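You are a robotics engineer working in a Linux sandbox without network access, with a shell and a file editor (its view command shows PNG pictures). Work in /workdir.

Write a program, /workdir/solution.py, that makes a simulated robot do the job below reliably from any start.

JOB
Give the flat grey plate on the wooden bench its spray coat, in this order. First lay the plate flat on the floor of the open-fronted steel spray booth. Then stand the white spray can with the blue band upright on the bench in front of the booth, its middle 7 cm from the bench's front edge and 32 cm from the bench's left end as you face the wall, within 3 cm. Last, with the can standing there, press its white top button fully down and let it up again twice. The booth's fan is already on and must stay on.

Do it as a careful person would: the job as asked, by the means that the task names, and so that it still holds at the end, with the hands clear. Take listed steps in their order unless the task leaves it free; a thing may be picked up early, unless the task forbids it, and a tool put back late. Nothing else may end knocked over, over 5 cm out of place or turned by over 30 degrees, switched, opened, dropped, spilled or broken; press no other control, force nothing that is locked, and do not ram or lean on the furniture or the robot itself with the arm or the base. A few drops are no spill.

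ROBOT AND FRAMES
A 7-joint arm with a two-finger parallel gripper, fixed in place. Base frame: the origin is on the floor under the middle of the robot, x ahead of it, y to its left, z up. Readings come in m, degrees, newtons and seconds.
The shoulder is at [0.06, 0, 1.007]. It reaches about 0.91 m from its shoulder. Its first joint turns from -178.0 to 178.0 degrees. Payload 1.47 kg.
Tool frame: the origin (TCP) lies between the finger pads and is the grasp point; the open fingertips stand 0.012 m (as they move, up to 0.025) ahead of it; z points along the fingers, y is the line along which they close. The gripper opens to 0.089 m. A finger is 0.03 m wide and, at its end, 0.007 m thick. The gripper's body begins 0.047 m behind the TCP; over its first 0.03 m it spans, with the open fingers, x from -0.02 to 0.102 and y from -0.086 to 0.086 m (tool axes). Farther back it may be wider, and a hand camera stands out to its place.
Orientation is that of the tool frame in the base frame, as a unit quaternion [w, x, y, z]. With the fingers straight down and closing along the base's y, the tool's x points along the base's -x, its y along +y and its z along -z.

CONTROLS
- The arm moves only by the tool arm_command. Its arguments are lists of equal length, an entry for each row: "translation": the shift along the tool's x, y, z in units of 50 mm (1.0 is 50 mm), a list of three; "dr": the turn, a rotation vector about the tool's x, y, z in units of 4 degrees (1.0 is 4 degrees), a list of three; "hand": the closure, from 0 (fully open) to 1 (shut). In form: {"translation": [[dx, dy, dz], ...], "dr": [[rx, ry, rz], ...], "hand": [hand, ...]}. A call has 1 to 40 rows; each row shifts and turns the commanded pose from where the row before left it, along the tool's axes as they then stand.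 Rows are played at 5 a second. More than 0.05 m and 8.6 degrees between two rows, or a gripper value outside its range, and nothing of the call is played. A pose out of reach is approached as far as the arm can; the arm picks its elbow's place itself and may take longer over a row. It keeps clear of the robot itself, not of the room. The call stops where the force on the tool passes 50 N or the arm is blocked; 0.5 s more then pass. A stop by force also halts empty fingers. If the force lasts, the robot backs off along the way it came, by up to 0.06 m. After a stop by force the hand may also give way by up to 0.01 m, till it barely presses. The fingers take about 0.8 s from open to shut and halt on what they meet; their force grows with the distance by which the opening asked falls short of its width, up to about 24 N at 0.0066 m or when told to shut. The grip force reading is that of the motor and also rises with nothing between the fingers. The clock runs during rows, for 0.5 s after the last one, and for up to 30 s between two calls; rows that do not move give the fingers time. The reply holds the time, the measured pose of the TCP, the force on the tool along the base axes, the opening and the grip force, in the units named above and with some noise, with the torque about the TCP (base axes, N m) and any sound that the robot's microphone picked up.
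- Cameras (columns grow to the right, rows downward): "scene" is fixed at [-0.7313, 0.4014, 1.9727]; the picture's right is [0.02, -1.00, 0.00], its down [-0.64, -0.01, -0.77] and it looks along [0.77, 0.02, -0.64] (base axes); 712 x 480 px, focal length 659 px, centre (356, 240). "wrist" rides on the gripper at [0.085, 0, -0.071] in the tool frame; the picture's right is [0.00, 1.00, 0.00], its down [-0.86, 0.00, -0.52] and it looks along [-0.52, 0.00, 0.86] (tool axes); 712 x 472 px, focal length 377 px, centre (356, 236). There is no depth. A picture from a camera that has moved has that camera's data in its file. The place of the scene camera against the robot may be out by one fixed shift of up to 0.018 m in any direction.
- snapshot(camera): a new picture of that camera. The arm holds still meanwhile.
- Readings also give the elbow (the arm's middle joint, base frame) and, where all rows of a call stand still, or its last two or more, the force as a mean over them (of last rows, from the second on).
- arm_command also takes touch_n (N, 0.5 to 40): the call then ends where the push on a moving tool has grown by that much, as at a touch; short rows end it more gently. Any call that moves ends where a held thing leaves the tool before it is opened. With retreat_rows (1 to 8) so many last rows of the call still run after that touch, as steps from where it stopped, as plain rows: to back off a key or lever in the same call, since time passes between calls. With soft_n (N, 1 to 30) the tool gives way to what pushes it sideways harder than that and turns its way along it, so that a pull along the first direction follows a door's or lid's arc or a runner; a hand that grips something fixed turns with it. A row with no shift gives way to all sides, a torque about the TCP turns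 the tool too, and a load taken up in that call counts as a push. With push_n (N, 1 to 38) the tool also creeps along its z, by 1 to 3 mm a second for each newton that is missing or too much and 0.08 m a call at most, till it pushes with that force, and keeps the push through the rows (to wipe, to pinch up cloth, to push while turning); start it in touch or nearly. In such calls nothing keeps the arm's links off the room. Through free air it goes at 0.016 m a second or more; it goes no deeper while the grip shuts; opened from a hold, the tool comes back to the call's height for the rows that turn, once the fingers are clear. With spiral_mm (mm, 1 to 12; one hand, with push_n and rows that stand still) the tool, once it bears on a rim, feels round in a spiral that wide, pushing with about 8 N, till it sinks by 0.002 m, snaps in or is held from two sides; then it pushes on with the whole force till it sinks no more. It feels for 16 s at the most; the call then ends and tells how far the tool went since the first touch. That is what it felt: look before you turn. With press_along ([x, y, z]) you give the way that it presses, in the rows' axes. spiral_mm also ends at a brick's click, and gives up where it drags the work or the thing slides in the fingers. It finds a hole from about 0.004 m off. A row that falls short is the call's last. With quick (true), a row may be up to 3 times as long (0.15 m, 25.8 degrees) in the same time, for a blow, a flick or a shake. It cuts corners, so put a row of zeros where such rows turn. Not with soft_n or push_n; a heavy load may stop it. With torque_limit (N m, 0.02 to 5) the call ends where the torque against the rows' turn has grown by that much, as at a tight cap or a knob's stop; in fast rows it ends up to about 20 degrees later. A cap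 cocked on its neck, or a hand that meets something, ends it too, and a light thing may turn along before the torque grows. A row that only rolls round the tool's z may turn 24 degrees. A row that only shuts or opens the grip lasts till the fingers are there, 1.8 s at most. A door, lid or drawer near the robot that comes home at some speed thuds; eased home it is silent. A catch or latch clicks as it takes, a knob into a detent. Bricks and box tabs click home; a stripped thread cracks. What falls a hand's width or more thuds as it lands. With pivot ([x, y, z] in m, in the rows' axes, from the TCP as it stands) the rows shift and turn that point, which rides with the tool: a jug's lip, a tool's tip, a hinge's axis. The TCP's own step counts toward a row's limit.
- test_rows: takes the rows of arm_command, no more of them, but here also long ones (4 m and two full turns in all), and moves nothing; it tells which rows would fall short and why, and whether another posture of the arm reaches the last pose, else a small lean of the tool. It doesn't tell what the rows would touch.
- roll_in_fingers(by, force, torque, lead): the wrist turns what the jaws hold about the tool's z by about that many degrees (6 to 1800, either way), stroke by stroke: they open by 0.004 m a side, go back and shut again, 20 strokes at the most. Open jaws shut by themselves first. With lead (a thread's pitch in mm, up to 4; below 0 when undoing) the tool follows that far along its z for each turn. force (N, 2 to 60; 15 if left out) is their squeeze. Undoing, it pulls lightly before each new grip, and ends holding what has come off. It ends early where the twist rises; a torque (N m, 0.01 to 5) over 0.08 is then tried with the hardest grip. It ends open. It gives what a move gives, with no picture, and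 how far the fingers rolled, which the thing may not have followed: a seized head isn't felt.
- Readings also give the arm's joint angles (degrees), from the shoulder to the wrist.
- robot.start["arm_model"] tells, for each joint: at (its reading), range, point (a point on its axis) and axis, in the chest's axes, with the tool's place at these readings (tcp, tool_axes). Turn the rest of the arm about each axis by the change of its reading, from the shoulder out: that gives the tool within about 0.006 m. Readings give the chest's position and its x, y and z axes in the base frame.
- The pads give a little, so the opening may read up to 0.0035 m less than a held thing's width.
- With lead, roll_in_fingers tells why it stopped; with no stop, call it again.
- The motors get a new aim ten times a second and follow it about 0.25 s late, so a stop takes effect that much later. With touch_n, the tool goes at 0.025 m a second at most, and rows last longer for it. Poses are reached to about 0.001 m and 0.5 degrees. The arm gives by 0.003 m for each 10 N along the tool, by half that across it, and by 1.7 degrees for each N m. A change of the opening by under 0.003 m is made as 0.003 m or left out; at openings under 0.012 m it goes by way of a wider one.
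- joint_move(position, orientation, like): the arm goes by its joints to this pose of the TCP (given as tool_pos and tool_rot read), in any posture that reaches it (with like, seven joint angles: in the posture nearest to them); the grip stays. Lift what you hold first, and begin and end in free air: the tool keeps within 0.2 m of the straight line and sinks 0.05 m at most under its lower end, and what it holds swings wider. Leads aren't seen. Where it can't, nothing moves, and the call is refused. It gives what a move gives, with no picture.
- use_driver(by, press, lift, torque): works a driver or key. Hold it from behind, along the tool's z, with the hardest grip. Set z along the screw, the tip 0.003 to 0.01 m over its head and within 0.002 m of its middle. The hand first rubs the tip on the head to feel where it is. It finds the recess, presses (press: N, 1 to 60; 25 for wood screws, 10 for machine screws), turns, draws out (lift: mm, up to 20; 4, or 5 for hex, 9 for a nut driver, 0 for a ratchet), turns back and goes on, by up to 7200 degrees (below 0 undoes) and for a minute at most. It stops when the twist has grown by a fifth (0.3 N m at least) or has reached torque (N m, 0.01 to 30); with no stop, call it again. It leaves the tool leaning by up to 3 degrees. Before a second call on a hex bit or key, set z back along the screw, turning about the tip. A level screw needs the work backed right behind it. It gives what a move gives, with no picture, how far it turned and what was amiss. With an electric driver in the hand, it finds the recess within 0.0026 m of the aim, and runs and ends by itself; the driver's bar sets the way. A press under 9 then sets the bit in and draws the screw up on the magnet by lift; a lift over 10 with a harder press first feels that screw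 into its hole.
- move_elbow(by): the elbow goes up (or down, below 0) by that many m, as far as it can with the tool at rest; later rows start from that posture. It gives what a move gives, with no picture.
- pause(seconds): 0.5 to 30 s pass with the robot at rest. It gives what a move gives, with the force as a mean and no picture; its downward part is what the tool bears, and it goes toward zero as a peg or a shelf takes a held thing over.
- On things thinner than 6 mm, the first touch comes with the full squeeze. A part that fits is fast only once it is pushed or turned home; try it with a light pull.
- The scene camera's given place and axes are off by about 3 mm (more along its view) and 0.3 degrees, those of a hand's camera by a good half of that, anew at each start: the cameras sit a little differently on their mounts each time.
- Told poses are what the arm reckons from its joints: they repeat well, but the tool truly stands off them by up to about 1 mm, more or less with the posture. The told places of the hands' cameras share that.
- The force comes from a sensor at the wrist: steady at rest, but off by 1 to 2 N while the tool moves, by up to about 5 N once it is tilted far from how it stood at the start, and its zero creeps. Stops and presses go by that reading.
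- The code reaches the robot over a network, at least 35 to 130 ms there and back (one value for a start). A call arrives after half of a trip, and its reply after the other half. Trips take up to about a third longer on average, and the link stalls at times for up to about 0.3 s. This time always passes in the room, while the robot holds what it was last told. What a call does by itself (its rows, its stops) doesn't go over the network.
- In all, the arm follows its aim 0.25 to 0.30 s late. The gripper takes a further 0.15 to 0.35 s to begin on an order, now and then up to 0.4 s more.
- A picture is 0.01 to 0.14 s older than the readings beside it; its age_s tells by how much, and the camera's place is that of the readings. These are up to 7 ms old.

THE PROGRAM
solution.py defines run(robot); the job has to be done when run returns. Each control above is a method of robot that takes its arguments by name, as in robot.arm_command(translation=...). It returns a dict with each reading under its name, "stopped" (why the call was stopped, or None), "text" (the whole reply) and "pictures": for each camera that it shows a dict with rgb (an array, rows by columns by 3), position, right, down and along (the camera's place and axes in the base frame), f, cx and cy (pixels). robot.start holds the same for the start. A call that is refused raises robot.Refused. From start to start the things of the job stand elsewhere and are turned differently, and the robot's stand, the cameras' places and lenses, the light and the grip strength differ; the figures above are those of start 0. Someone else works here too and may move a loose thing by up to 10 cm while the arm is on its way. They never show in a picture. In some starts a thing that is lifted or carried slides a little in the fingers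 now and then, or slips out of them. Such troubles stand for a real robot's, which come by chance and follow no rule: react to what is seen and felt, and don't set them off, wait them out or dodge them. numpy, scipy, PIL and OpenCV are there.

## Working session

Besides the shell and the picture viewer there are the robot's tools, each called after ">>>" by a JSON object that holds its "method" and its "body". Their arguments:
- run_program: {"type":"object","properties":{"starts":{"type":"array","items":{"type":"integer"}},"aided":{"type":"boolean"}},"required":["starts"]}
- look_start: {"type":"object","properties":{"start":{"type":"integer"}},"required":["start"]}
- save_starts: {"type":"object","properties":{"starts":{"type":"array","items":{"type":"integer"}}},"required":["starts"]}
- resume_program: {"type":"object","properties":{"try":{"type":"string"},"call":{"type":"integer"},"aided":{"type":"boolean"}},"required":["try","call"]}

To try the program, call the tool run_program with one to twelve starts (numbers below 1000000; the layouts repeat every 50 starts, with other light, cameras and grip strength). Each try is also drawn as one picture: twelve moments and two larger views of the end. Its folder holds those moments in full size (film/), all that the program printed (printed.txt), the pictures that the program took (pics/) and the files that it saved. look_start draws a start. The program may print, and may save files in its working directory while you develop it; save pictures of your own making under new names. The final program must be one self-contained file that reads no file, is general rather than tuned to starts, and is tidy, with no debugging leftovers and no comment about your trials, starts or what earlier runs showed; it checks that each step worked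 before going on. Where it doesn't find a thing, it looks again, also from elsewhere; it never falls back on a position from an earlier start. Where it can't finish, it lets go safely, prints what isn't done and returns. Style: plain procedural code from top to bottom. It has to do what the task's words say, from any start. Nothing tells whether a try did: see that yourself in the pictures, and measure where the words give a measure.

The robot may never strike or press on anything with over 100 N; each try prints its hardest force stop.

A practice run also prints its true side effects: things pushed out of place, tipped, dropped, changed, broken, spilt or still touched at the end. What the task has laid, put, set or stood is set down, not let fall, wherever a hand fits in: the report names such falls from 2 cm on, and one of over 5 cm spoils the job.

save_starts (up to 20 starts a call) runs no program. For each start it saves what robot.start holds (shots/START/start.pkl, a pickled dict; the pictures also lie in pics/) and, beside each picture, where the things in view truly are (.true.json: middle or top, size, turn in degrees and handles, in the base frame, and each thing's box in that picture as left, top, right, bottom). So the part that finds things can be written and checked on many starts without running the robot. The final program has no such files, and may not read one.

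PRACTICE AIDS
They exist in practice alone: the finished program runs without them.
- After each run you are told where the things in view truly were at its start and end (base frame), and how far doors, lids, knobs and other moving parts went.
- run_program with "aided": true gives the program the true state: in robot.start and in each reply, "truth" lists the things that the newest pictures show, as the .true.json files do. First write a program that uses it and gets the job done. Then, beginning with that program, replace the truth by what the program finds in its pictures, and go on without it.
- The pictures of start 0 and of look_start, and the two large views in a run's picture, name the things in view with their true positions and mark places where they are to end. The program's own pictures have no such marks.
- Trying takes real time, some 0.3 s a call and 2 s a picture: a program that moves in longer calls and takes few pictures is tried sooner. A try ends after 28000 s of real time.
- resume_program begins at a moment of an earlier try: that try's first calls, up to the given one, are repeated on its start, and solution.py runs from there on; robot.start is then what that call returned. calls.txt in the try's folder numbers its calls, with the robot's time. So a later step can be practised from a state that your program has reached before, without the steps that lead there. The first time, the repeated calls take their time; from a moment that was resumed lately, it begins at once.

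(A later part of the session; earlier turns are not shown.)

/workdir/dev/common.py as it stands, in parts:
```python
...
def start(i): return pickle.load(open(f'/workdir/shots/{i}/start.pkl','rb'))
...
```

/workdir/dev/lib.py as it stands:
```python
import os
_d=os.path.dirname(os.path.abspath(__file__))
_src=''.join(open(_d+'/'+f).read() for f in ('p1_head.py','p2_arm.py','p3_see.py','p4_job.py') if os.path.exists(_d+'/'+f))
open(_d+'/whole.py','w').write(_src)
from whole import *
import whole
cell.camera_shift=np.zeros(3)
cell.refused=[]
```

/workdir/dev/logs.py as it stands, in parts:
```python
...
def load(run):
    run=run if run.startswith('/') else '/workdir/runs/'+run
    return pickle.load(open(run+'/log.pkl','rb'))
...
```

```bash
cd /workdir/dev; cat p4_job.py; cat dbg.py; cat mk.sh; cat logs.py; cat sheet.py
```

```text
# ---------------------------------------------------------------- looking round

def apart(first, second):
    return np.linalg.norm(first[:2] - second[:2])


def obstacles():
    """The loose things that the empty hand has to keep off."""
    return cell.clutter + ([] if cell.can is None else [(cell.can, cell.can + (0, 0, 0.175), CAN_RADIUS)])


def survey(point):
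    """Look down on a point of the bench from above everything that stands on it."""
    ways = np.array([(back, yaw, lean) for back in (0.09, 0.16, 0.28) for yaw in range(45, 136, 15) for lean in (28, 42)])
    poses = [(*(point[:2] - back * heading(yaw)[:2]), 0.3, yaw, lean) for back, yaw, lean in ways]
    travel(poses, np.abs(ways - (0, 90, 42)) @ (8, 0.015, 0.02), obstacles())
    return look()


def seek(finder, near, name):
    """Look for a thing from here, from above where it should be, from along the bench, and with the scene camera."""
    found = finder(look(), near)
    for point in [near] + sorted(SURVEY_STOPS, key=lambda stop: apart(stop, near)):
        if found is None:
            found = finder(survey(point), near)
    if found is None:
        found = finder(look("scene"), near)
    if found is None:
        raise Trouble(f"the {name} is nowhere to be seen")
    return found


def get_bearings():
    """Find the bench, sharpen it from above, and note where the can stands."""
    scene, views = look("scene"), [look()]
    for turn in (70, -140, 0):
        guess_bench([scene] + views)
        if fit_bench(views):
            break
        play([tool_pose() + (0, 0, 0, turn, 0)], 0.03, 6)
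        views.append(look())
    else:
        raise Trouble("the bench is nowhere to be seen")
    cell.can = find_can(scene)
    views += [survey(stop) for stop in SURVEY_STOPS]
    if not (calibrate_camera(views) and fit_bench(views)):
        raise Trouble("the bench does not look as expected")
    sightings = [can for can in map(find_can, [scene] + views) if can is not None]
    cell.can = sightings[-1] if sightings else seek(find_can, SURVEY_STOPS[1] + (0.15, 0.05), "can")


# ---------------------------------------------------------------- carrying

def grip_and_lift(closure, width, rise):
    """Close on a thing and lift it; say whether the fingers hold something of its width."""
    set_hand(closure)
    if abs(cell.reading["finger_gap"] - width) > 0.004:
        return False
    return not play([shifted(tool_pose(), up=rise)], 0.004, 4) and abs(cell.reading["finger_gap"] - width) < 0.004


def carry(route):
    """Carry the load low over the bench in short steps, until it is there, slips or touches something."""
    gap, usual = cell.reading["finger_gap"], resting_force()
    for station in route:
        if hop(station) or abs(cell.reading["finger_gap"] - gap) > 0.002:
            return
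        if np.linalg.norm(cell.reading["wrist_force"] - usual) > 2 and np.linalg.norm(resting_force() - usual) > 2:
            return
        usual += 0.2 * (cell.reading["wrist_force"] - usual)


def set_down():
    """Lower the hand until what it holds is borne from below, and open."""
    if cell.reading["finger_gap"] > OPEN_GAP * (1 - cell.hand) + 0.004:
        play([shifted(tool_pose(), up=-CARRY_HEIGHT - 0.01)], 0.002, 4, touch_n=3)
    set_hand(OPEN)


# ---------------------------------------------------------------- the can

def can_grip(foot, yaw, lean):
    """The slanted grip on the can's band, with the top passing between the palm and the camera."""
    return shifted(np.r_[foot[:2], np.clip(foot[2], 0, CARRY_HEIGHT) + 0.132, yaw, lean], along=-0.009)


def backed_off(grip):
    """The pose behind a grip on the can from which the fingers clear its top."""
    return shifted(grip, along=-0.105 / np.cos(np.radians(grip[4])))


def reach_can():
    """Bring the open fingers round the can; say whether it stood still meanwhile."""
    turns = np.arange(-120, 121, 15)
    grips = np.array([can_grip(cell.can, bearing(cell.can) + turn, lean) for lean in (35, 48) for turn in turns])
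    dislikes = 0.003 * np.abs(grips[:, 3] - bearing(cell.can)) + 0.03 * grips[:, 4]
    over = travel([backed_off(grip) for grip in grips], dislikes, obstacles(), (grips, cell.clutter))
    for back, allowed in ((0.07, 0.02), (0.0, 0.005)):
        expected, cell.can = cell.can, find_can(look(), cell.can)
        if cell.can is None or apart(cell.can, expected) > allowed:
            play([over], 0.015, 4)
            cell.can = seek(find_can, expected, "can")
            return False
        if not slide_to(shifted(can_grip(cell.can, *over[3:]), along=-back), cell.clutter):
            play([over], 0.015, 4)
            return False
    return True


def route_with_can(spots, keep_off):
    """A route for the lifted can to one of the spots, the earlier ones preferred."""
    place, axes = tool_frame()
    load = [(7, (np.r_[cell.can[:2], height] - place) @ axes, CAN_RADIUS) for height in (0.045, 0.1, 0.16)]
    turns = np.arange(-120, 121, 15)
    poses = [can_grip(np.r_[spot, CARRY_HEIGHT], bearing(spot) + turn, tool_pose()[4]) for spot in spots for turn in turns]
    then = [backed_off(shifted(pose, up=-CARRY_HEIGHT)) for pose in poses], cell.clutter
    return plan_route(poses, 1.5 * np.repeat(range(len(spots)), len(turns)), cell.clutter + keep_off, load, then)


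def move_can(spots, tolerance, keep_off):
    """Stand the can on one of the spots, taking it anew until it is seen to stand there."""
    for tries_left in range(TRIES, -1, -1):
        if min(apart(cell.can, spot) for spot in spots) < tolerance:
            return
        if not (tries_left and reach_can()):
            continue
        if grip_and_lift(CAN_CLOSURE, 2 * CAN_RADIUS, CARRY_HEIGHT - np.clip(cell.can[2], 0, PLATE_HEIGHT)):
            carry(route_with_can(spots, keep_off))
        set_down()
        cell.can = np.r_[shifted(tool_pose(), along=0.009)[:2], 0]
        play([backed_off(tool_pose())], 0.015, 4)
        cell.can = seek(find_can, cell.can, "can")
    raise Trouble("the can could not be brought to its place")


def park_can():
    """Take the can well away from the plate and its way into the booth, without passing over its own spot."""
    spots = [spot for spot in PARKING_PLACES if apart(spot, cell.plate) > 0.27 and (spot[0] < 0.8 or cell.plate[0] < spot[0])]
    own_spot = [(np.r_[CAN_SPOT, 0], np.r_[CAN_SPOT, 0.05], 0.005)] if apart(cell.can, CAN_SPOT) > 0.05 else []
    move_can(spots, 0.05, own_spot)


# ---------------------------------------------------------------- the plate

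def floor_under(point):
    inside = BOOTH[0][0] < point[0] < BOOTH[1][0] and point[1] > BOOTH[0][1] - 0.02
    return BOOTH_FLOOR if inside else 0.0


def plate_grip(plate, yaw, lean, offset):
    """The grip across the plate's width, offset along it, with the fingertips on the ground.

    yaw only picks one of the ways round.
    """
    yaw += wrap(plate[3] - yaw, 180)
    tips = TIP_OPEN * np.cos(np.radians(lean)) + 0.014 * abs(np.sin(np.radians(lean)))
    middle = plate[:3] + offset * heading(yaw)
    return np.r_[middle[:2], floor_under(middle) + tips, yaw, lean]


def booth_task(lean, offset):
    """What the planner needs to bring the plate, held with that lean and offset, over its spot."""
    yaws = bearing(PLATE_SPOT) + np.arange(-165, 166, 15)
    lows = np.array([plate_grip(np.r_[PLATE_SPOT, 0, yaw], yaw, lean, offset) for yaw in yaws])
    load = [(7, (along - offset, aside, 0) @ tool_axes((0, 0, 0, 0, lean)), 0.012)
            for along in (-0.055, 0, 0.055) for aside in (-0.033, 0.033)]
    then = lows + (0, 0, PLATE_LOOK_HEIGHT, 0, 0), obstacles()
    return lows + (0, 0, CARRY_HEIGHT - BOOTH_FLOOR, 0, 0), np.zeros(len(lows)), obstacles(), load, then


def reach_plate():
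    """Bring the open fingers down on both sides of the plate; return the grip's lean and offset, or None."""
    leans = {lean: min(goals_at(*booth_task(lean, 0))[1], default=np.inf) + 0.08 * abs(lean) for lean in (0, 10, -10, 20, -20)}
    ways = [(bearing(cell.plate) + turn, lean, offset) for turn in (0, 180, -180) for lean in leans
            for offset in (0, 0.018, -0.018, 0.035, -0.035)]
    grips = np.array([plate_grip(cell.plate, *way) for way in ways])
    overs = grips + (0, 0, PLATE_LOOK_HEIGHT if floor_under(cell.plate) else 0.13, 0, 0)
    over = travel(overs, [leans[lean] + 40 * abs(offset) for _, lean, offset in ways], obstacles(), (grips, obstacles()))
    hold = ways[np.linalg.norm(overs - over, axis=1).argmin()][1:]
    for _ in range(4):
        expected, cell.plate = cell.plate, find_plate(look(), cell.plate)
        if cell.plate is None or apart(cell.plate, expected) > 0.02 or abs(wrap(cell.plate[3] - expected[3], 180)) > 8:
            play([over], 0.015, 4)
            cell.plate = seek(find_plate, expected, "plate")
            return None
        grip = plate_grip(cell.plate, over[3], *hold)
        off = tool_pose() - grip
        if abs(off[:3] @ heading(grip[3] + 90)) < 0.0015 and abs(off[3]) < 1.5 and np.linalg.norm(off[:3]) < 0.025:
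            play([shifted(grip, up=-0.005)], 0.002, 4, touch_n=3)
            if tool_pose()[2] < grip[2] + 0.0035:
                play([shifted(tool_pose(), up=0.002)], 0.002, 4)
                return hold
        if not slide_to(shifted(grip, up=0.018), obstacles()):
            break
    play([over], 0.015, 4)
    return None


def plate_is_laid():
    """Whether the whole plate lies well inside the booth."""
    reach = np.abs(heading(cell.plate[3])) * PLATE_LENGTH / 2 + np.abs(heading(cell.plate[3] + 90)) * PLATE_WIDTH / 2
    return (cell.plate[:2] - reach[:2] > PLATE_ZONE[0]).all() and (cell.plate[:2] + reach[:2] < PLATE_ZONE[1]).all()


def lay_plate():
    """Lay the plate on the booth's floor, taking it anew until it is seen to lie there."""
    for tries_left in range(TRIES, -1, -1):
        if plate_is_laid():
            return
        hold = tries_left and reach_plate()
        if not hold:
            continue
        if grip_and_lift(PLATE_CLOSURE, PLATE_WIDTH, CARRY_HEIGHT - floor_under(tool_pose())):
            carry(plan_route(*booth_task(*hold)))
        set_down()
        play([shifted(tool_pose(), up=PLATE_LOOK_HEIGHT)], 0.006, 4)
        cell.plate = seek(find_plate, tool_pose(), "plate")
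    raise Trouble("the plate could not be brought into the booth")


# ---------------------------------------------------------------- the button

def hover_over_button():
    """Hold the fingers straight over the button of the can, once that is seen to stand on its spot."""
    for _ in range(TRIES):
        move_can([CAN_SPOT], 0.015, [])
        expected, yaws = cell.can, bearing(cell.can) + np.arange(-120, 121, 15)
        lows = np.array([(*cell.can[:2], BUTTON_TOP + TIP_SHUT - 0.01, yaw, 0) for yaw in yaws])
        over = travel(lows + (0, 0, 0.05, 0, 0), np.zeros(len(lows)), obstacles(), (lows, []))
        cell.can = seek(find_can, expected, "can")
        if apart(cell.can, tool_pose()) < 0.006 and apart(cell.can, CAN_SPOT) < 0.02:
            return np.r_[cell.can[:2], over[2:]]
    raise Trouble("the can does not stay on its spot")


def push_button(over):
    """Push the button down step by step until it sinks no more, and let it up; say if it went all the way."""
    top = BUTTON_TOP + TIP_SHUT
    above = np.r_[over[:2], top + 0.004, over[3:]]
    for _ in range(2):
        play([above], 0.01, 4)
    unloaded, depths = resting_force()[2], [top - tool_pose()[2]] * 2
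    for _ in range(18):
        cell.reading = cell.robot.arm_command(translation=[[0, 0, 0.05], [0, 0, 0], [0, 0, 0]],
                                              dr=[[0, 0, 0]] * 3, hand=[SHUT] * 3)
        depths.append(top - tool_pose()[2])
        push = cell.reading["wrist_force"][2] - unloaded
        down = 0.7 * BUTTON_TRAVEL < depths[-1] < 2.5 * BUTTON_TRAVEL and push > 12
        if down and depths[-1] - depths[-3] < 0.0004:
            break
        if push > 41 or depths[-1] > 2.5 * BUTTON_TRAVEL or cell.reading["stopped"]:
            break
    play([shifted(tool_pose(), up=0.0025 * len(depths))], 0.005, 4)
    return down


def spray():
    """Press the button fully down and let it up again, twice."""
    presses = 0
    for _ in range(4):
        over = hover_over_button()
        set_hand(SHUT)
        while presses < 2 and push_button(over):
            presses += 1
        play([over], 0.01, 4)
        set_hand(OPEN)
        if presses == 2:
            return
    raise Trouble(f"the button went fully down {presses} times only")


# ---------------------------------------------------------------- the job

def let_go():
    """Set down whatever is held and draw the hand back."""
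    if cell.hand in (PLATE_CLOSURE, CAN_CLOSURE):
        set_down()
    if hasattr(cell, "origin"):
        slide_to(shifted(tool_pose(), along=-0.08), [])


def run(robot):
    cell.robot, cell.reading, cell.hand = robot, robot.start, OPEN
    cell.camera_shift, cell.can, cell.clutter, cell.refused = np.zeros(3), None, [], []
    to_do = ["lay the plate in the booth", "stand the can on its spot", "press the button twice"]
    try:
        get_bearings()
        cell.plate = cell.can
        park_can()
        cell.plate = seek(find_plate, cell.plate, "plate")
        lay_plate()
        to_do.pop(0)
        move_can([CAN_SPOT], 0.015, [])
        to_do.pop(0)
        spray()
        to_do.pop(0)
        survey(CAN_SPOT)
        if apart(seek(find_can, CAN_SPOT, "can"), CAN_SPOT) > 0.03:
            raise Trouble("the can has left its spot")
        survey(SURVEY_STOPS[1])
        print("Done: the plate lies in the booth, the can stands on its spot, and its button was pressed twice.")
    except (Trouble, robot.Refused) as trouble:
        let_go()
        print(f"Stopped because {trouble}. Not done: {'; '.join(to_do) or 'the final check'}.")


# ---- development wrapper
import pickle, time, traceback
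np.set_printoptions(precision=4, suppress=True, linewidth=200)
LOG = []
class Proxy:
    def __init__(self, robot):
        self.r, self.start, self.Refused = robot, robot.start, robot.Refused
        self.th = {t['name']: t for t in robot.start.get('truth', [])}
        self.n = 0
    def __getattr__(self, name):
        def call(**k):
            try:
                r = getattr(self.r, name)(**k); self.n += 1
            except self.Refused as e:
                print('REFUSED', name, e, k.get('like'), 'from', cell.reading['joint angles'], 'gap', clearance(np.array([k['like']]), []) if 'like' in k else '')
                raise
            who = '>'.join(f.name for f in traceback.extract_stack()[-6:-1] if f.name not in ('wrapped', 'run', 'job', '<module>'))
            if name == 'snapshot':
                p = dict(r['pictures'][k['camera']])
                LOG.append((who, k['camera'], dict(pictures={k['camera']: p}, truth=r.get('truth', [])), dict(cell.reading, pictures=None, can=getattr(cell, 'can', None), plate=getattr(cell, 'plate', None)),
                            dict(origin=getattr(cell, 'origin', None), axes=getattr(cell, 'axes', None), shift=cell.camera_shift)))
                s = ''
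                for t in r.get('truth', []):
                    self.th[t['name']] = t
                    if hasattr(cell, 'origin') and t['name'][:5] in ('blue ', 'prime', 'box o'):
                        s += f" | {t['name'][:5]} {to_bench(t['centre']).round(3)} yaw {wrap(t['yaw'] - np.degrees(np.arctan2(cell.axes[1, 0], cell.axes[0, 0])), 180):.0f} tilt {t['tilt']}"
                    if t['name'] == 'spray can button': s += f" btn {t.get('now')}"
                print(f'#{self.n} PIC {len(LOG) - 1} {k["camera"]} {who}{s}')
            else:
                old = cell.reading; cell.reading = r
                pose = tool_pose() if hasattr(cell, 'origin') else None
                gap = clearance(np.array([r['joint angles']], float), [])[0] if pose is not None else 0
                cell.reading = old
                print(f'#{self.n} {name[:5]} {who} t{r["clock"]} {pose} J{np.int32(r["joint angles"])} F{r["wrist_force"]} M{r["moment"]} g{r["finger_gap"]}/{r["finger_force"]} c{gap:.3f}',
                      ('STOP ' + r['stopped'][:70]) if r['stopped'] else '', 'REACH' if 'out of reach' in r['text'] and name != 'move_elbow' else '',
                      [l for l in r['text'].split('\n') if 'sound' in l.lower() or 'heard' in l.lower()] or '')
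            return r
        return call
def _trace(name):
    f = globals()[name]
    def wrapped(*a, **k):
        t = time.process_time(); r = f(*a, **k)
        print(f'   {name} ({time.process_time() - t:.1f}s) ->', (len(r), r[-1][:5] if len(r) else None) if name == 'plan_route' else str(r).replace('\n', ''))
        return r
    globals()[name] = wrapped
for _n in ('find_can', 'find_plate', 'plan_route', 'fit_bench', 'calibrate_camera', 'reach_can', 'reach_plate', 'push_button', 'grip_and_lift'):
    _trace(_n)
_set_down = set_down
def set_down():
    if hasattr(cell, 'origin'): look()
    _set_down()
job = run
def run(robot):
    p = Proxy(robot)
    try:
        job(p)
    finally:
        if 'spray booth floor' in p.th and hasattr(cell, 'origin'):
            b = p.th['spray booth floor']
            print('FRAME error at can spot', (to_bench(np.array(b['top']) - 0.29 * heading(b['yaw'] + 90))[:2] - CAN_SPOT) * 1000)
        pickle.dump(LOG, open('log.pkl', 'wb'))
        pass
#!/bin/sh
cd /workdir/dev
if [ "$1" = final ]; then cat p1_head.py p2_arm.py p3_see.py p4_job.py > ../solution.py; else cat p1_head.py p2_arm.py p3_see.py p4_job.py dbg.py > ../solution.py; fi
python -m pyflakes ../solution.py 2>/dev/null; python -c "import ast;ast.parse(open('../solution.py').read())"
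"""helpers for 5-field logs"""
from common import *
from lib import *
import whole,sys,time,glob
def load(run):
    run=run if run.startswith('/') else '/workdir/runs/'+run
    return pickle.load(open(run+'/log.pkl','rb'))
def setup(L,k):
    """set the cell as it was at the log's end (refined frame); return view, true can, true plate"""
    who,c,r,rd,fr=L[k]; last=L[-1][4]
    cell.reading=rd; A=last['axes']; set_bench(last['origin'],np.degrees(np.arctan2(A[1,0],A[0,0]))); cell.camera_shift=last['shift']
    th={}
    for l in L[:k+1]:
        for x in l[2]['truth']: th[x['name']]=x
    now={x['name'] for x in r['truth']}
    can=plate=None
    if 'blue spray paint can' in now: can=to_bench(th['blue spray paint can']['centre'])-(0,0,0.092)
    if 'primed frame badge' in now:
        p=th['primed frame badge']; plate=np.r_[to_bench(p['centre'])-(0,0,0.004),p['yaw']-cell.yaw]
    return make_view(r['pictures'][c],c=='wrist'),can,plate
import pickle,sys,cv2,numpy as np
ims=[]
for a in sys.argv[1:]:
    if '_' in a: L=pickle.load(open('/workdir/runs/'+a+'/log.pkl','rb')); name=a; continue
    t,c,r=L[int(a)][:3]; im=np.zeros((480,712,3),np.uint8); p=r['pictures'][c]['rgb']; im[:p.shape[0],:p.shape[1]]=p[:480,:712]
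    cv2.putText(im,f'{name} {a} {t[-30:]}',(5,20),0,0.55,(0,255,0),2); ims.append(im)
while len(ims)%2: ims.append(ims[0]*0)
cv2.imwrite('/workdir/pics/c.png',np.vstack([np.hstack(ims[k:k+2]) for k in range(0,len(ims),2)])[...,::-1])
```

```bash
cd /workdir/runs; ls; for d in 009_*; do echo == $d; grep -c . $d/printed.txt; grep -n "REFUSED" $d/printed.txt | cut -c1-330; done; cat /workdir/dev/fake.py; cat /workdir/dev/fk.sh; cat /workdir/dev/x_jm.py
```

```text
003_start15
004_start15
005_start0
005_start15
006_start15
007_start0
007_start2
007_start5
008_start2
009_start11
009_start15
009_start19
009_start21
009_start25
009_start4
009_start7
009_start8
== 009_start11
275
== 009_start15
327
== 009_start19
22
16:REFUSED joint_move it found no way there; nothing moved [6.184252257485423, -76.28126489083716, 1.8854021027774455, 141.46292221943955, 26.257098215797377, 80.08130597016138, -33.84748403483327] from [-1.8, -45.1, 4.8, 119.4, -141.3, -81.7, 124.7] gap [0.083]
== 009_start21
131
== 009_start25
273
== 009_start4
253
237:REFUSED joint_move it found no way there; nothing moved [85.11085071138288, -76.41575963046189, -1.064797850864747, 141.331926169554, -26.58667314816551, 81.17130914952516, 35.559323973123696] from [77.3, -55.8, -0.4, 129.5, -22.8, 89.4, 51.2] gap [0.0906]
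239:REFUSED joint_move it found no way there; nothing moved [109.01058328558489, -76.96836174888993, -3.9941586469625245, 139.21161862087533, -40.311778478855715, 93.33882430184603, 50.94380340744222] from [77.3, -55.8, -0.4, 129.5, -22.8, 89.4, 51.2] gap [0.0906]
241:REFUSED joint_move it found no way there; nothing moved [68.87158561689378, -76.78965591640821, 1.8763196083813831, 142.3977971126903, -15.03985975910606, 75.81001484078102, 23.51780488588022] from [77.3, -55.8, -0.4, 129.5, -22.8, 89.4, 51.2] gap [0.0906]
== 009_start7
405
== 009_start8
26
13:REFUSED joint_move it found no way there; nothing moved [3.9103543512085137, -70.33523929016431, 4.549950591067923, 142.06564990294925, -0.5612890570904923, 66.94344018063596, 7.279149181925172] from [23.9, -54.8, 16.8, 134.1, -11.5, 66.2, 39.6] gap [0.0829]
15:REFUSED joint_move it found no way there; nothing moved [22.793614564156773, -70.0655179722706, -1.650553091972261, 141.75542253491005, -17.058918729877863, 69.32736208750174, 22.264337854417818] from [23.9, -54.8, 16.8, 134.1, -11.5, 66.2, 39.6] gap [0.1259]
"""kinematic stand-in: python fake.py [-p seed] ids"""
from common import *
from lib import *
import whole,sys,time,traceback,io,contextlib
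class Fake:
    class Refused(Exception): pass
    def __init__(s,i,rng=None,verbose=False):
        st=start(i); th=truth(i); s.o,s.a,_,_=frame(th); cell.reading=st; set_bench(s.o,np.degrees(s.a)); s.start=st
        s.can=to_bench(th['blue spray paint can']['centre'])-(0,0,0.092)
        p=th['primed frame badge']; s.plate=np.r_[to_bench(p['centre'])-(0,0,0.004),p['yaw']-np.degrees(s.a)]
        s.box=None
        if rng is not None: s.shuffle(rng)
        s.init=(s.can.copy(),s.plate.copy())
        s.J=np.array([st['joint angles']],float); s.gap=0.0888; s.held=None; s.clock=0; s.minc=(1,None); s.minel=1; s.verbose=verbose; s.minroom=99; s.calls=0
    def shuffle(s,rng):
        for _ in range(1000):
            a=rng.uniform(0,360); d=rng.uniform(0,0.1)*heading(a); t=rng.uniform(-90,90)
            p=s.plate+np.r_[d,t]; c=p[:3]+Rotation.from_euler('z',t,degrees=True).apply(s.can-s.plate[:3])
            C=np.array([p[:3]+x*0.065*heading(p[3])+y*0.0425*heading(p[3]+90) for x in(-1,0,1) for y in(-1,0,1)])
            def dist(P): return min(np.linalg.norm(np.maximum(np.maximum(np.array(b[0])[:2]-P[:,:2],P[:,:2]-np.array(b[1])[:2]),0),axis=1).min() for b in (BOOTH,CABINET))
            if p[1]>0.035 and c[1]>0.005 and dist(C)>0.01 and dist(c[None])>0.06 and p[0]<1.1: s.plate,s.can=p,c; return
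    def tool(s):
        O,F=link_frames(s.J); return O[0,7],F[0,7],O[0]
    def reply(s,stopped=None,text=''):
        p,R,O=s.tool(); q=Rotation.from_matrix(cell.axes@R).as_quat(); s.calls+=1
        f={None:0,'can':-3.7,'plate':-1.4}[s.held]+getattr(s,'push',0)
        r=dict(s.start,tool_pos=cell.origin+cell.axes@p,tool_rot=[q[3],*q[:3]],wrist_force=[0,0,f],finger_gap=s.gap,stopped=stopped,text=text,clock=s.clock); r['joint angles']=s.J[0].copy()
        return r
    def track(s):
        p,R,O=s.tool()
        if s.held=='can': s.can=p+R@s.rel
        if s.held=='plate': s.plate=np.r_[p+R@s.rel,np.degrees(np.arctan2(R[0,1],-R[1,1]))]
        c=clearance(s.J,[])[0]
        if not hasattr(s,'c0'): s.c0=min(0.03,clearance(np.array([s.start['joint angles']]),[])[0]); s.free=False
        if not s.free and c>=s.c0-0.003 and c<0.03: c=1
        else: s.free=s.free or c>=0.03
        if c<s.minc[0]: s.minc=(float(round(c,3)),'>'.join(f.name for f in traceback.extract_stack()[-8:-3]))
        s.minel=min(s.minel,O[3,2]-O[0,2]); s.minroom=min(s.minroom,joint_room(s.J)[0])
    def arm_command(s,translation,dr,hand,touch_n=None):
        assert len(translation)<=40
        p,R,_=s.tool()
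        for t,d,h in zip(translation,dr,hand):
            assert np.linalg.norm(t)<=1 and np.linalg.norm(d)*4<=8.6
            p=p+R@np.array(t)*0.05; R=R@Rotation.from_rotvec(np.array(d)*4,degrees=True).as_matrix(); s.clock+=0.2
            stop=None
            if h==1 and s.gap==0:
                if p[2]<0.225: s.push=getattr(s,'push',0)+(0.225-p[2])*1800; p[2]=0.225
                elif p[2]>0.226: s.push=0
            if touch_n:
                low=(p+R@s.rel)[2] if s.held else p[2]-0.012*abs(R[2,2])-0.015*abs(R[2,0])
                if low<floor_under(p): p[2]+=floor_under(p)-low; stop='touch'
            pose=np.r_[p,np.degrees(np.arctan2(R[0,1],-R[1,1])),np.degrees(np.arctan2(R[2,0],-R[2,2]))]
            s.J,miss=follow(s.J,pose[None],4); s.track()
            if miss[0]>0.003: return s.reply(text='out of reach')
            if stop: return s.reply(stop)
            if h==0: s.gap,s.held=0.0888,None
            elif h==1: s.gap=0
            elif s.held is None:
                s.held='can' if h==CAN_CLOSURE else 'plate'; s.gap=0.0652 if h==CAN_CLOSURE else 0.0848
                s.rel=(getattr(s,s.held)[:3]-p)@R
        return s.reply()
    def joint_move(s,position,orientation,like):
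        J0=s.J.copy()
        for k in (0.25,0.5,0.75,1):
            s.J=J0+k*(np.array(like)-J0); s.track()
            if s.held: s.minz=min(getattr(s,'minz',1),getattr(s,s.held)[2]-(0.013 if s.held=='plate' else 0)*0)
        s.clock+=1.0; return s.reply()
    def pause(s,seconds): s.clock+=seconds; return s.reply()
    def move_elbow(s,by):
        p,R,O=s.tool(); pose=np.r_[p,np.degrees(np.arctan2(R[0,1],-R[1,1])),np.degrees(np.arctan2(R[2,0],-R[2,2]))]; z0=O[3,2]
        for _ in range(200):
            O,F=link_frames(s.J); ax=F[0,:7,:,2]*JOINT_SIGNS[:,None]
            n=np.linalg.svd(np.c_[np.cross(ax,O[0,7]-O[0,:7]),ax].T)[2][-1]
            J,_=follow(s.J+np.array([[2],[-2]])*n,np.array([pose,pose]),2); z=link_frames(J)[0][:,3,2]; k=z.argmax()
            if z[k]<O[0,3,2]+1e-4 or z[k]>z0+by or joint_room(J)[k]<-5: break
            s.J=J[k:k+1]; s.track()
        s.clock+=1.5; return s.reply()
def one(i,rng=None,verbose=False):
    F=Fake(i,rng)
    whole.look=lambda camera='wrist':camera
    whole.find_can=lambda v,e=None:F.can.copy(); whole.find_plate=lambda v,e=None:F.plate.copy()
    whole.guess_bench=lambda v:None; whole.fit_bench=lambda v:True; whole.calibrate_camera=lambda v:True
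    if hasattr(whole,'find_clutter'): whole.find_clutter=lambda v:[]
    out=io.StringIO(); t=time.time(); F.notes=[]
    T=whole.__dict__.setdefault('_travel',whole.travel); C=whole.__dict__.setdefault('_carry',whole.carry)
    def tr(*a):
        r=T(*a); F.notes.append(f'{sys._getframe(1).f_code.co_name[:9]}({r[3]:.0f},{r[4]:.0f})'); return r
    def ca(*a):
        r=C(*a); F.notes.append(f'->{tool_pose()[3]:.0f}@{tool_pose()[0]:.1f}'); return r
    whole.travel=tr; whole.carry=ca
    with contextlib.redirect_stdout(out): run(F)
    o=out.getvalue().strip()
    print(i,'OK' if o.startswith('Done') else 'FAIL '+o[:70],f'cpu {time.time()-t:.0f} clock {F.clock:.0f} calls {F.calls} minc {F.minc} minz {getattr(F,"minz",0):.3f} elbow {F.minel:.2f} room {F.minroom:.0f}',' '.join(F.notes[3:-2]),*([x.round(3) for x in F.init] if rng else []),flush=True)
if __name__=='__main__':
    a=sys.argv[1:]; seed=None
    if a and a[0]=='-p': seed=int(a[1]); a=a[2:]
    for i in [int(x) for x in a] or ids(): one(i,None if seed is None else np.random.default_rng(seed*100+i))
#!/bin/bash
export OMP_NUM_THREADS=1 OPENBLAS_NUM_THREADS=1; cd /workdir/dev; python -c "import lib"
python fake.py "$@" $(seq 0 14) > /tmp/f1 2>&1 & sleep 3; python fake.py "$@" $(seq 15 29) > /tmp/f2 2>&1; wait; cat /tmp/f1 /tmp/f2
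np.set_printoptions(precision=4,suppress=True,linewidth=200)
def ik(pose,j3=0,seed=None):
    poses=np.array([pose],float)
    if seed is None:
        wrists = poses[:, :3] - 0.25 * tool_axes(poses)[:, :, 2]
        out = bearing(wrists.T); out = bearing(poses.T) + wrap(out - bearing(poses.T))
        joints = np.tile([0.0, -10, j3, 110, 0, 80, 0], (1, 1))
        joints[:, 0] = wrap(out + np.degrees(np.arctan2(cell.axes[1, 0], cell.axes[0, 0])))
        joints[:, 6] = out - poses[:, 3]
    else:
        joints=np.array([seed],float); joints[0,2]=j3
    J,m=follow(joints,poses,30,np.array([1,1,0,1,1,1,1])); return J[0],m[0]
def jm(tag,pose,j3=0,seed=None):
    J,m=ik(pose,j3,seed); q=Rotation.from_matrix(cell.axes@tool_axes(pose)).as_quat(); t=cell.reading['clock']
    try:
        cell.reading=r=cell.robot.joint_move(position=(cell.origin+cell.axes@pose[:3]).tolist(),orientation=[q[3],*q[:3]],like=J.tolist())
        print(tag,'dt %.1f'%(r['clock']-t),tool_pose(),'\n   want',J.round(1),'miss %.4f'%m,'clear %.3f'%clearance(J[None],[])[0],'\n   got ',np.array(r['joint angles']),r['wrist_force'],r['stopped'],[l for l in r['text'].split('\n') if ':' not in l])
    except cell.robot.Refused as e: print(tag,'REFUSED',e,J.round(1),'clear %.3f'%clearance(J[None],[])[0])
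def run(robot):
    cell.robot,cell.reading,cell.hand=robot,robot.start,OPEN
    th={t['name']:t for t in robot.start['truth']}; b=th['spray booth floor']
    set_bench(np.array(b['top'])-0.32*heading(b['yaw'])-0.36*heading(b['yaw']+90),b['yaw'])
    A=np.array
    jm('survey',A([0.6,0,0.3,90,35])); print(cell.reading['text'])
    jm('swivel',A([0.6,0,0.3,90,35]),-10,cell.reading['joint angles'])
    jm('swivel',A([0.6,0,0.3,90,35]),-13,cell.reading['joint angles'])
    jm('gap',A([0.685,0.3,0.12,90,30]))
    jm('booth through wall',A([0.4,0.32,0.1,90,30]))
    jm('front',A([0.5,0.03,0.1,90,10]))
    jm('low',A([0.5,0.05,0.03,90,0]))
    jm('low hop',A([0.45,0.05,0.03,90,0]))
    jm('low hop',A([0.42,0.05,0.03,90,0]))
    jm('low hop',A([0.32,0.08,0.03,90,0]))
    jm('low hop',A([0.32,0.2,0.03,90,0]))
    jm('low hop',A([0.32,0.35,0.03,90,0]))
    jm('out',A([0.32,0.1,0.06,90,0]))
    jm('far right',A([0.95,0,0.3,70,35]))
    jm('near can',A([0.75,0.08,0.12,90,0]))
    jm('past can',A([1.0,0.05,0.12,90,0]))
```

```bash
cd /workdir/runs; python - <<'E'
import pickle,glob
r=pickle.load(open(glob.glob('/workdir/shots/0/start.pkl')[0],'rb'))
for k,v in r.items():
    if k!='pictures': print(k, str(v)[:2500])
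E
```

```text
stopped None
text clock: 0.0
tool_pos: [0.0924, 0.307, 1.2737]
tool_rot: [0.001, 0.0, 1.0, 0.0]
wrist_force: [0.0, 0.0, 0.0]
moment: [0.0, 0.0, 0.0]
finger_gap: 0.0888
finger_force: 0.1
joint angles: [83.4, -18.2, 0.4, 82.4, 0.1, 115.9, -96.1]
elbow: [0.055, -0.0409, 1.3019]
chest position: [0.0001, 0.0001, 1.007]
chest axes: [[1.0, -0.0002, 0.0], [0.0002, 1.0, 0.0], [0.0, 0.0, 1.0]]
clock 0.0
tool_pos [0.0924, 0.307, 1.2737]
tool_rot [0.001, 0.0, 1.0, 0.0]
wrist_force [0.0, 0.0, 0.0]
moment [0.0, 0.0, 0.0]
finger_gap 0.0888
finger_force 0.1
joint angles [83.4, -18.2, 0.4, 82.4, 0.1, 115.9, -96.1]
elbow [0.055, -0.0409, 1.3019]
chest position [0.0001, 0.0001, 1.007]
chest axes [[1.0, -0.0002, 0.0], [0.0002, 1.0, 0.0], [0.0, 0.0, 1.0]]
arm_model {'at': [83.39, -18.22, 0.44, 82.41, 0.09, 115.86, -96.14], 'range': [[-175.0, 175.0], [-116.0, 118.0], [-175.0, 175.0], [-3.0, 181.0], [-175.0, 175.0], [-95.0, 178.0], [-175.0, 175.0]], 'point': [[0.06, 0.0, 0.0], [0.06, 0.0, 0.0], [0.0495, -0.091, 0.2783], [0.0548, -0.0414, 0.2947], [0.0839, 0.2316, 0.5136], [0.0839, 0.2316, 0.5136], [0.0921, 0.3071, 0.4166]], 'axis': [[0.0, 0.0, 1.0], [-0.9933, 0.1151, 0.0], [-0.036, -0.3106, 0.9499], [-0.9942, 0.1079, -0.0024], [0.0961, 0.8951, 0.4355], [-0.9942, 0.1073, -0.001], [0.0009, -0.0009, -1.0]], 'slides': [False, False, False, False, False, False, False], 'tcp': [0.0923, 0.3069, 0.2668], 'tool_axes': [[-1.0, 0.0003, -0.0009], [0.0003, 1.0, -0.0009], [0.0009, -0.0009, -1.0]]}
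```

```bash
cd /workdir/runs; cut -c1-260 009_start8/printed.txt; echo; cut -c1-260 009_start19/printed.txt; echo; tail -22 009_start15/printed.txt | cut -c1-260; echo;  tail -22 009_start11/printed.txt | cut -c1-260
```

```text
#1 PIC 0 scene get_bearings>look btn -0.0
#2 PIC 1 wrist get_bearings>look btn -0.0
   fit_bench (0.0s) -> True
   find_can (0.2s) -> [1.027  0.1048 0.004 ]
   plan_route (0.2s) -> (26, array([ 0.25, -0.01,  0.3 , 90.  , 42.  ]))
#3 joint get_bearings>survey>travel>hop t3.0 [  0.376   -0.0331   0.3883 228.3396   8.9295] J[113 -30 -44  75 -14 121 -73] F[0.3, 0.0, 0.0] M[0.01, 0.06, 0.01] g0.0888/0.0 c0.100   
#4 joint get_bearings>survey>travel>hop t4.8 [  0.317   -0.0266   0.3521 182.6491  19.1378] J[104 -38 -36  97 -14  96 -25] F[0.4, -0.1, 0.2] M[0.0, 0.07, 0.01] g0.0888/0.1 c0.079   
#5 joint get_bearings>survey>travel>hop t6.5 [  0.2779  -0.0171   0.3208 128.4373  32.3965] J[ 65 -37  -7 119 -16  67  22] F[-0.1, 0.0, -0.4] M[0.01, -0.02, 0.01] g0.0888/0.1 c0.120   
#6 joint get_bearings>survey>travel>hop t8.1 [ 0.2504 -0.01    0.2997 89.9292 41.9435] J[ 34 -30  25 117 -24  69  64] F[-0.3, 0.7, -0.9] M[-0.08, -0.14, -0.05] g0.0888/0.1 c0.070   
#7 PIC 2 wrist get_bearings>survey>look | prime [1.07  0.116 0.004] yaw -30 tilt 0 | blue  [1.024 0.116 0.1  ] yaw 60 tilt 0 btn -0.0
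   plan_route (0.2s) -> (17, array([ 0.6 , -0.01,  0.3 , 90.  , 42.  ]))
#8 joint get_bearings>survey>travel>hop t9.8 [ 0.3903 -0.0102  0.2998 89.9293 41.3267] J[ 23 -54  16 134 -11  66  39] F[-0.3, 1.1, -0.9] M[-0.12, -0.13, -0.08] g0.0888/0.1 c0.062   
REFUSED joint_move it found no way there; nothing moved [3.9103543512085137, -70.33523929016431, 4.549950591067923, 142.06564990294925, -0.5612890570904923, 66.94344018063596, 7.279149181925172] from [23.9, -54.8, 16.8, 134.1, -11.5, 66.2, 39.6] gap [0.0829]
   plan_route (0.3s) -> (10, array([ 0.6 , -0.01,  0.3 , 90.  , 42.  ]))
REFUSED joint_move it found no way there; nothing moved [22.793614564156773, -70.0655179722706, -1.650553091972261, 141.75542253491005, -17.058918729877863, 69.32736208750174, 22.264337854417818] from [23.9, -54.8, 16.8, 134.1, -11.5, 66.2, 39.6] gap [0.1259]
   plan_route (0.7s) -> (14, array([ 0.6 , -0.01,  0.3 , 90.  , 42.  ]))
#9 joint get_bearings>survey>travel>hop t12.1 [ 0.5047 -0.0103  0.2996 90.0962 24.2374] J[ 10 -53   4 127  -1  83  14] F[-0.4, 0.6, -0.5] M[-0.08, -0.09, -0.03] g0.0888/0.1 c0.091   
#10 joint get_bearings>survey>travel>hop t16.9 [ 0.6    -0.0102  0.2997 89.9292 41.9435] J[  39  -45  -12  116  151  -70 -152] F[-0.3, 0.7, -0.8] M[-0.07, -0.11, -0.04] g0.0888/0.0 c0.154   
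#11 PIC 3 wrist get_bearings>survey>look | prime [1.07  0.116 0.004] yaw -30 tilt 0 | blue  [1.024 0.116 0.1  ] yaw 60 tilt 0 btn -0.0
   plan_route (3.8s) -> (0, None)
   plan_route (3.6s) -> (0, None)
   plan_route (3.3s) -> (0, None)
   plan_route (3.5s) -> (0, None)
   plan_route (3.3s) -> (0, None)
Stopped because the hand found no free way. Not done: lay the plate in the booth; stand the can on its spot; press the button twice.
FRAME error at can spot [ 2.7621 -1.4754]

#1 PIC 0 scene get_bearings>look btn -0.0
#2 PIC 1 wrist get_bearings>look btn -0.0
   fit_bench (0.0s) -> True
   find_can (0.2s) -> [0.5304 0.1304 0.004 ]
   plan_route (0.6s) -> (18, array([  0.3136,   0.0164,   0.3   , 135.    ,  42.    ]))
#3 joint get_bearings>survey>travel>hop t2.7 [  0.3412  -0.0035   0.3931 225.1083   6.4232] J[ 89 -13  -5  74   6 119 -92] F[0.2, 0.2, -0.1] M[-0.03, 0.02, 0.01] g0.0887/0.1 c0.018   
#4 joint get_bearings>survey>travel>hop t3.6 [  0.3401   0.0012   0.3899 224.6414  12.8577] J[ 88 -13  -8  75  12 119 -93] F[0.5, 0.3, 0.1] M[-0.05, 0.08, 0.03] g0.0887/0.0 c0.041   
#5 joint get_bearings>survey>travel>hop t5.1 [  0.3353  -0.0015   0.355  192.6574  20.9619] J[ 99 -28 -15  98  11  98 -59] F[0.1, 0.9, -0.4] M[-0.13, 0.04, 0.06] g0.0887/0.1 c0.050   
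#6 joint get_bearings>survey>travel>hop t6.8 [  0.3184   0.0142   0.3131 148.5381  37.5376] J[ 94 -49  -7 130   4  62 -15] F[-1.3, 0.2, -0.5] M[-0.04, -0.15, -0.12] g0.0887/0.0 c0.073   
#7 joint get_bearings>survey>travel>hop t7.9 [  0.3137   0.0163   0.3    134.9298  41.8421] J[ 92 -53  -2 137  -3  53   2] F[-1.5, -0.2, 0.1] M[-0.04, -0.18, -0.18] g0.0887/0.0 c0.049   
#8 PIC 2 wrist get_bearings>survey>look | prime [0.485 0.112 0.004] yaw -8 tilt 0 | blue  [0.528 0.129 0.1  ] yaw 82 tilt 0 btn -0.0
   plan_route (0.2s) -> (17, array([ 0.6 , -0.01,  0.3 , 90.  , 42.  ]))
#9 joint get_bearings>survey>travel>hop t11.8 [  0.4477   0.0042   0.3086 123.9879  42.2152] J[  11  -42   11  116 -137  -80  125] F[-2.4, 0.1, 0.1] M[-0.07, -0.26, -0.25] g0.0887/0.0 c0.073   
#10 joint get_bearings>survey>travel>hop t12.7 [  0.4861   0.0011   0.3109 121.1046  42.2265] J[   7  -42    7  117 -138  -82  121] F[-2.1, -0.1, -0.4] M[-0.02, -0.24, -0.24] g0.0887/0.1 c0.080   
#11 joint get_bearings>survey>travel>hop t13.7 [  0.5425  -0.0042   0.3055 105.6375  42.1469] J[  -1  -45    4  119 -141  -81  124] F[-2.9, -0.4, -0.1] M[-0.01, -0.34, -0.26] g0.0887/0.0 c0.075   
REFUSED joint_move it found no way there; nothing moved [6.184252257485423, -76.28126489083716, 1.8854021027774455, 141.46292221943955, 26.257098215797377, 80.08130597016138, -33.84748403483327] from [-1.8, -45.1, 4.8, 119.4, -141.3, -81.7, 124.7] gap [0.083]
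   plan_route (4.8s) -> (0, None)
   plan_route (4.4s) -> (0, None)
   plan_route (4.4s) -> (0, None)
   plan_route (4.4s) -> (0, None)
Stopped because the hand found no free way. Not done: lay the plate in the booth; stand the can on its spot; press the button twice.
FRAME error at can spot [-2.0617  2.1438]

#246 arm_c spray>push_button t294.0 [ 0.3195  0.0695  0.2243  9.8022 -0.1624] J[ 84 -27 -10 116  -4  88 110] F[-1.0, -3.7, 23.1] M[-0.11, 0.07, -0.01] g0.0/22.4 c0.031   
#247 arm_c spray>push_button t295.2 [ 0.3196  0.0691  0.2238  9.7997 -0.3409] J[ 84 -27 -10 117  -4  88 110] F[-1.7, -3.7, 25.2] M[-0.13, 0.07, -0.01] g0.0/21.8 c0.031   
#248 arm_c spray>push_button t296.5 [ 0.3196  0.0693  0.2238  9.8003 -0.2663] J[ 83 -27 -10 117  -4  88 110] F[-2.0, -4.4, 28.9] M[-0.13, 0.03, -0.01] g0.0/21.8 c0.031   
#249 arm_c spray>push_button t297.7 [ 0.3195  0.0695  0.2238  9.7971 -0.4449] J[ 83 -27  -9 117  -4  88 110] F[-2.2, -5.3, 33.6] M[-0.14, 0.01, -0.01] g0.0/21.6 c0.031   
#250 arm_c spray>push_button>play t300.1 [0.3196 0.0695 0.2381 9.9477 0.0111] J[ 83 -24 -10 111  -3  93 109] F[-0.2, -0.1, -0.3] M[0.02, -0.02, 0.0] g0.0/18.5 c0.023   
   push_button (0.0s) -> True
#251 arm_c spray>play t301.8 [0.3199 0.0698 0.2687 9.9474 0.2874] J[ 82 -23  -8 106  -3  97 109] F[0.3, 0.1, -0.2] M[-0.02, 0.06, 0.0] g0.0/18.0 c0.027   
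#252 arm_c spray>set_hand t304.2 [0.3193 0.0697 0.2688 9.8039 0.2532] J[ 84 -23 -10 106  -4  97 109] F[-0.1, -0.1, 0.1] M[0.02, -0.01, 0.0] g0.0888/0.0 c0.027   
   plan_route (0.2s) -> (14, array([  0.3433,  -0.0169,   0.3   , 105.    ,  42.    ]))
#253 joint survey>travel>hop t305.5 [ 0.3212  0.0633  0.2711 16.7105  3.364 ] J[ 81 -24  -6 106  -6  98 103] F[0.2, -0.2, 0.0] M[0.04, 0.04, 0.0] g0.0888/0.0 c0.039   
#254 joint survey>travel>hop t307.0 [ 0.333   0.0201  0.2867 64.3855 24.2301] J[ 88 -42   1 121 -21  92  67] F[-0.2, 0.0, -0.3] M[0.0, -0.03, -0.02] g0.0888/0.0 c0.034   
#255 joint survey>travel>hop t311.7 [  0.3438  -0.0175   0.3001 104.9068  42.0092] J[  20  -50   15  117 -149  -73  155] F[0.4, 0.5, -0.1] M[-0.04, 0.03, 0.01] g0.0888/0.0 c0.062   
#256 PIC 32 wrist survey>look | prime [0.329 0.357 0.008] yaw -63 tilt 0 | blue  [0.319 0.07  0.092] yaw 3 tilt 0 btn -0.0
#257 PIC 33 wrist seek>look | prime [0.329 0.357 0.008] yaw -63 tilt 0 | blue  [0.319 0.07  0.092] yaw 3 tilt 0 btn -0.0
   find_can (0.2s) -> [0.3195 0.0694 0.0002]
   plan_route (4.0s) -> (0, None)
   plan_route (3.9s) -> (0, None)
   plan_route (4.5s) -> (0, None)
   plan_route (4.1s) -> (0, None)
   plan_route (4.3s) -> (0, None)
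Stopped because the hand found no free way. Not done: the final check.
FRAME error at can spot [ 0.6117 -0.1623]

#208 arm_c spray>push_button t233.1 [  0.317    0.0696   0.2257 175.5567   0.3921] J[ 85 -26 -10 115  -4  89 -54] F[-0.4, -3.6, 17.7] M[-0.02, 0.05, -0.01] g0.0/22.3 c0.029   ['heard: click']
#209 arm_c spray>push_button t234.2 [  0.3172   0.0691   0.2247 175.5561   0.4401] J[ 85 -26 -10 116  -4  89 -54] F[-1.0, -4.1, 21.2] M[-0.03, 0.04, -0.02] g0.0/21.8 c0.030   
#210 arm_c spray>push_button t235.4 [  0.317    0.0695   0.2245 175.5553   0.4882] J[ 85 -26 -10 116  -4  89 -54] F[-0.7, -4.6, 23.9] M[-0.05, 0.03, 0.0] g0.0/21.9 c0.030   
#211 arm_c spray>push_button t236.6 [  0.317    0.0699   0.2246 175.5545   0.5362] J[ 85 -26 -10 116  -4  89 -54] F[-0.9, -5.4, 29.3] M[-0.09, 0.02, -0.01] g0.0/22.4 c0.030   
#212 arm_c spray>push_button>play t238.8 [  0.3173   0.0694   0.2379 175.561    0.2402] J[ 84 -24 -10 112  -3  93 -55] F[0.4, -0.4, 0.1] M[0.07, 0.05, -0.01] g0.0/22.5 c0.025   
   push_button (0.0s) -> True
#213 arm_c spray>play t240.3 [  0.3171   0.0691   0.2689 175.5591  -0.3121] J[ 84 -23  -9 106  -4  97 -55] F[0.5, -0.3, 0.2] M[0.06, 0.06, -0.01] g0.0/23.0 c0.029   
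#214 arm_c spray>set_hand t242.9 [  0.317    0.069    0.269  175.5591  -0.3121] J[ 84 -23  -9 106  -4  97 -55] F[0.5, -0.4, 0.2] M[0.07, 0.07, -0.01] g0.0888/0.1 c0.030   
   plan_route (0.2s) -> (13, array([  0.3433,  -0.0169,   0.3   , 105.    ,  42.    ]))
#215 joint survey>travel>hop t244.0 [  0.319    0.062    0.2713 170.3295   2.8702] J[ 83 -26  -9 108  -2  95 -50] F[0.3, -0.2, 0.4] M[0.05, 0.04, -0.02] g0.0888/0.1 c0.032   
#216 joint survey>travel>hop t245.6 [  0.3326   0.0164   0.2879 131.9804  25.5818] J[ 89 -54 -10 129  -6  78  -5] F[0.0, -0.9, -0.9] M[0.19, -0.02, -0.02] g0.0888/0.0 c0.078   
#217 joint survey>travel>hop t251.3 [  0.3433  -0.0172   0.3    105.1069  42.1561] J[  18  -51   15  117 -149  -73  154] F[1.1, -0.2, -1.9] M[0.18, 0.01, 0.07] g0.0888/0.1 c0.061   
#218 PIC 24 wrist survey>look | prime [0.329 0.357 0.008] yaw 88 tilt 0 | blue  [0.317 0.07  0.092] yaw -59 tilt 0 btn -0.0
#219 PIC 25 wrist seek>look | prime [0.329 0.357 0.008] yaw 88 tilt 0 | blue  [0.317 0.07  0.092] yaw -59 tilt 0 btn -0.0
   find_can (0.2s) -> [0.3166 0.0694 0.0015]
   plan_route (4.4s) -> (0, None)
   plan_route (4.2s) -> (0, None)
   plan_route (4.4s) -> (0, None)
   plan_route (4.4s) -> (0, None)
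   plan_route (4.5s) -> (0, None)
Stopped because the hand found no free way. Not done: the final check.
FRAME error at can spot [2.2681 0.2696]
```

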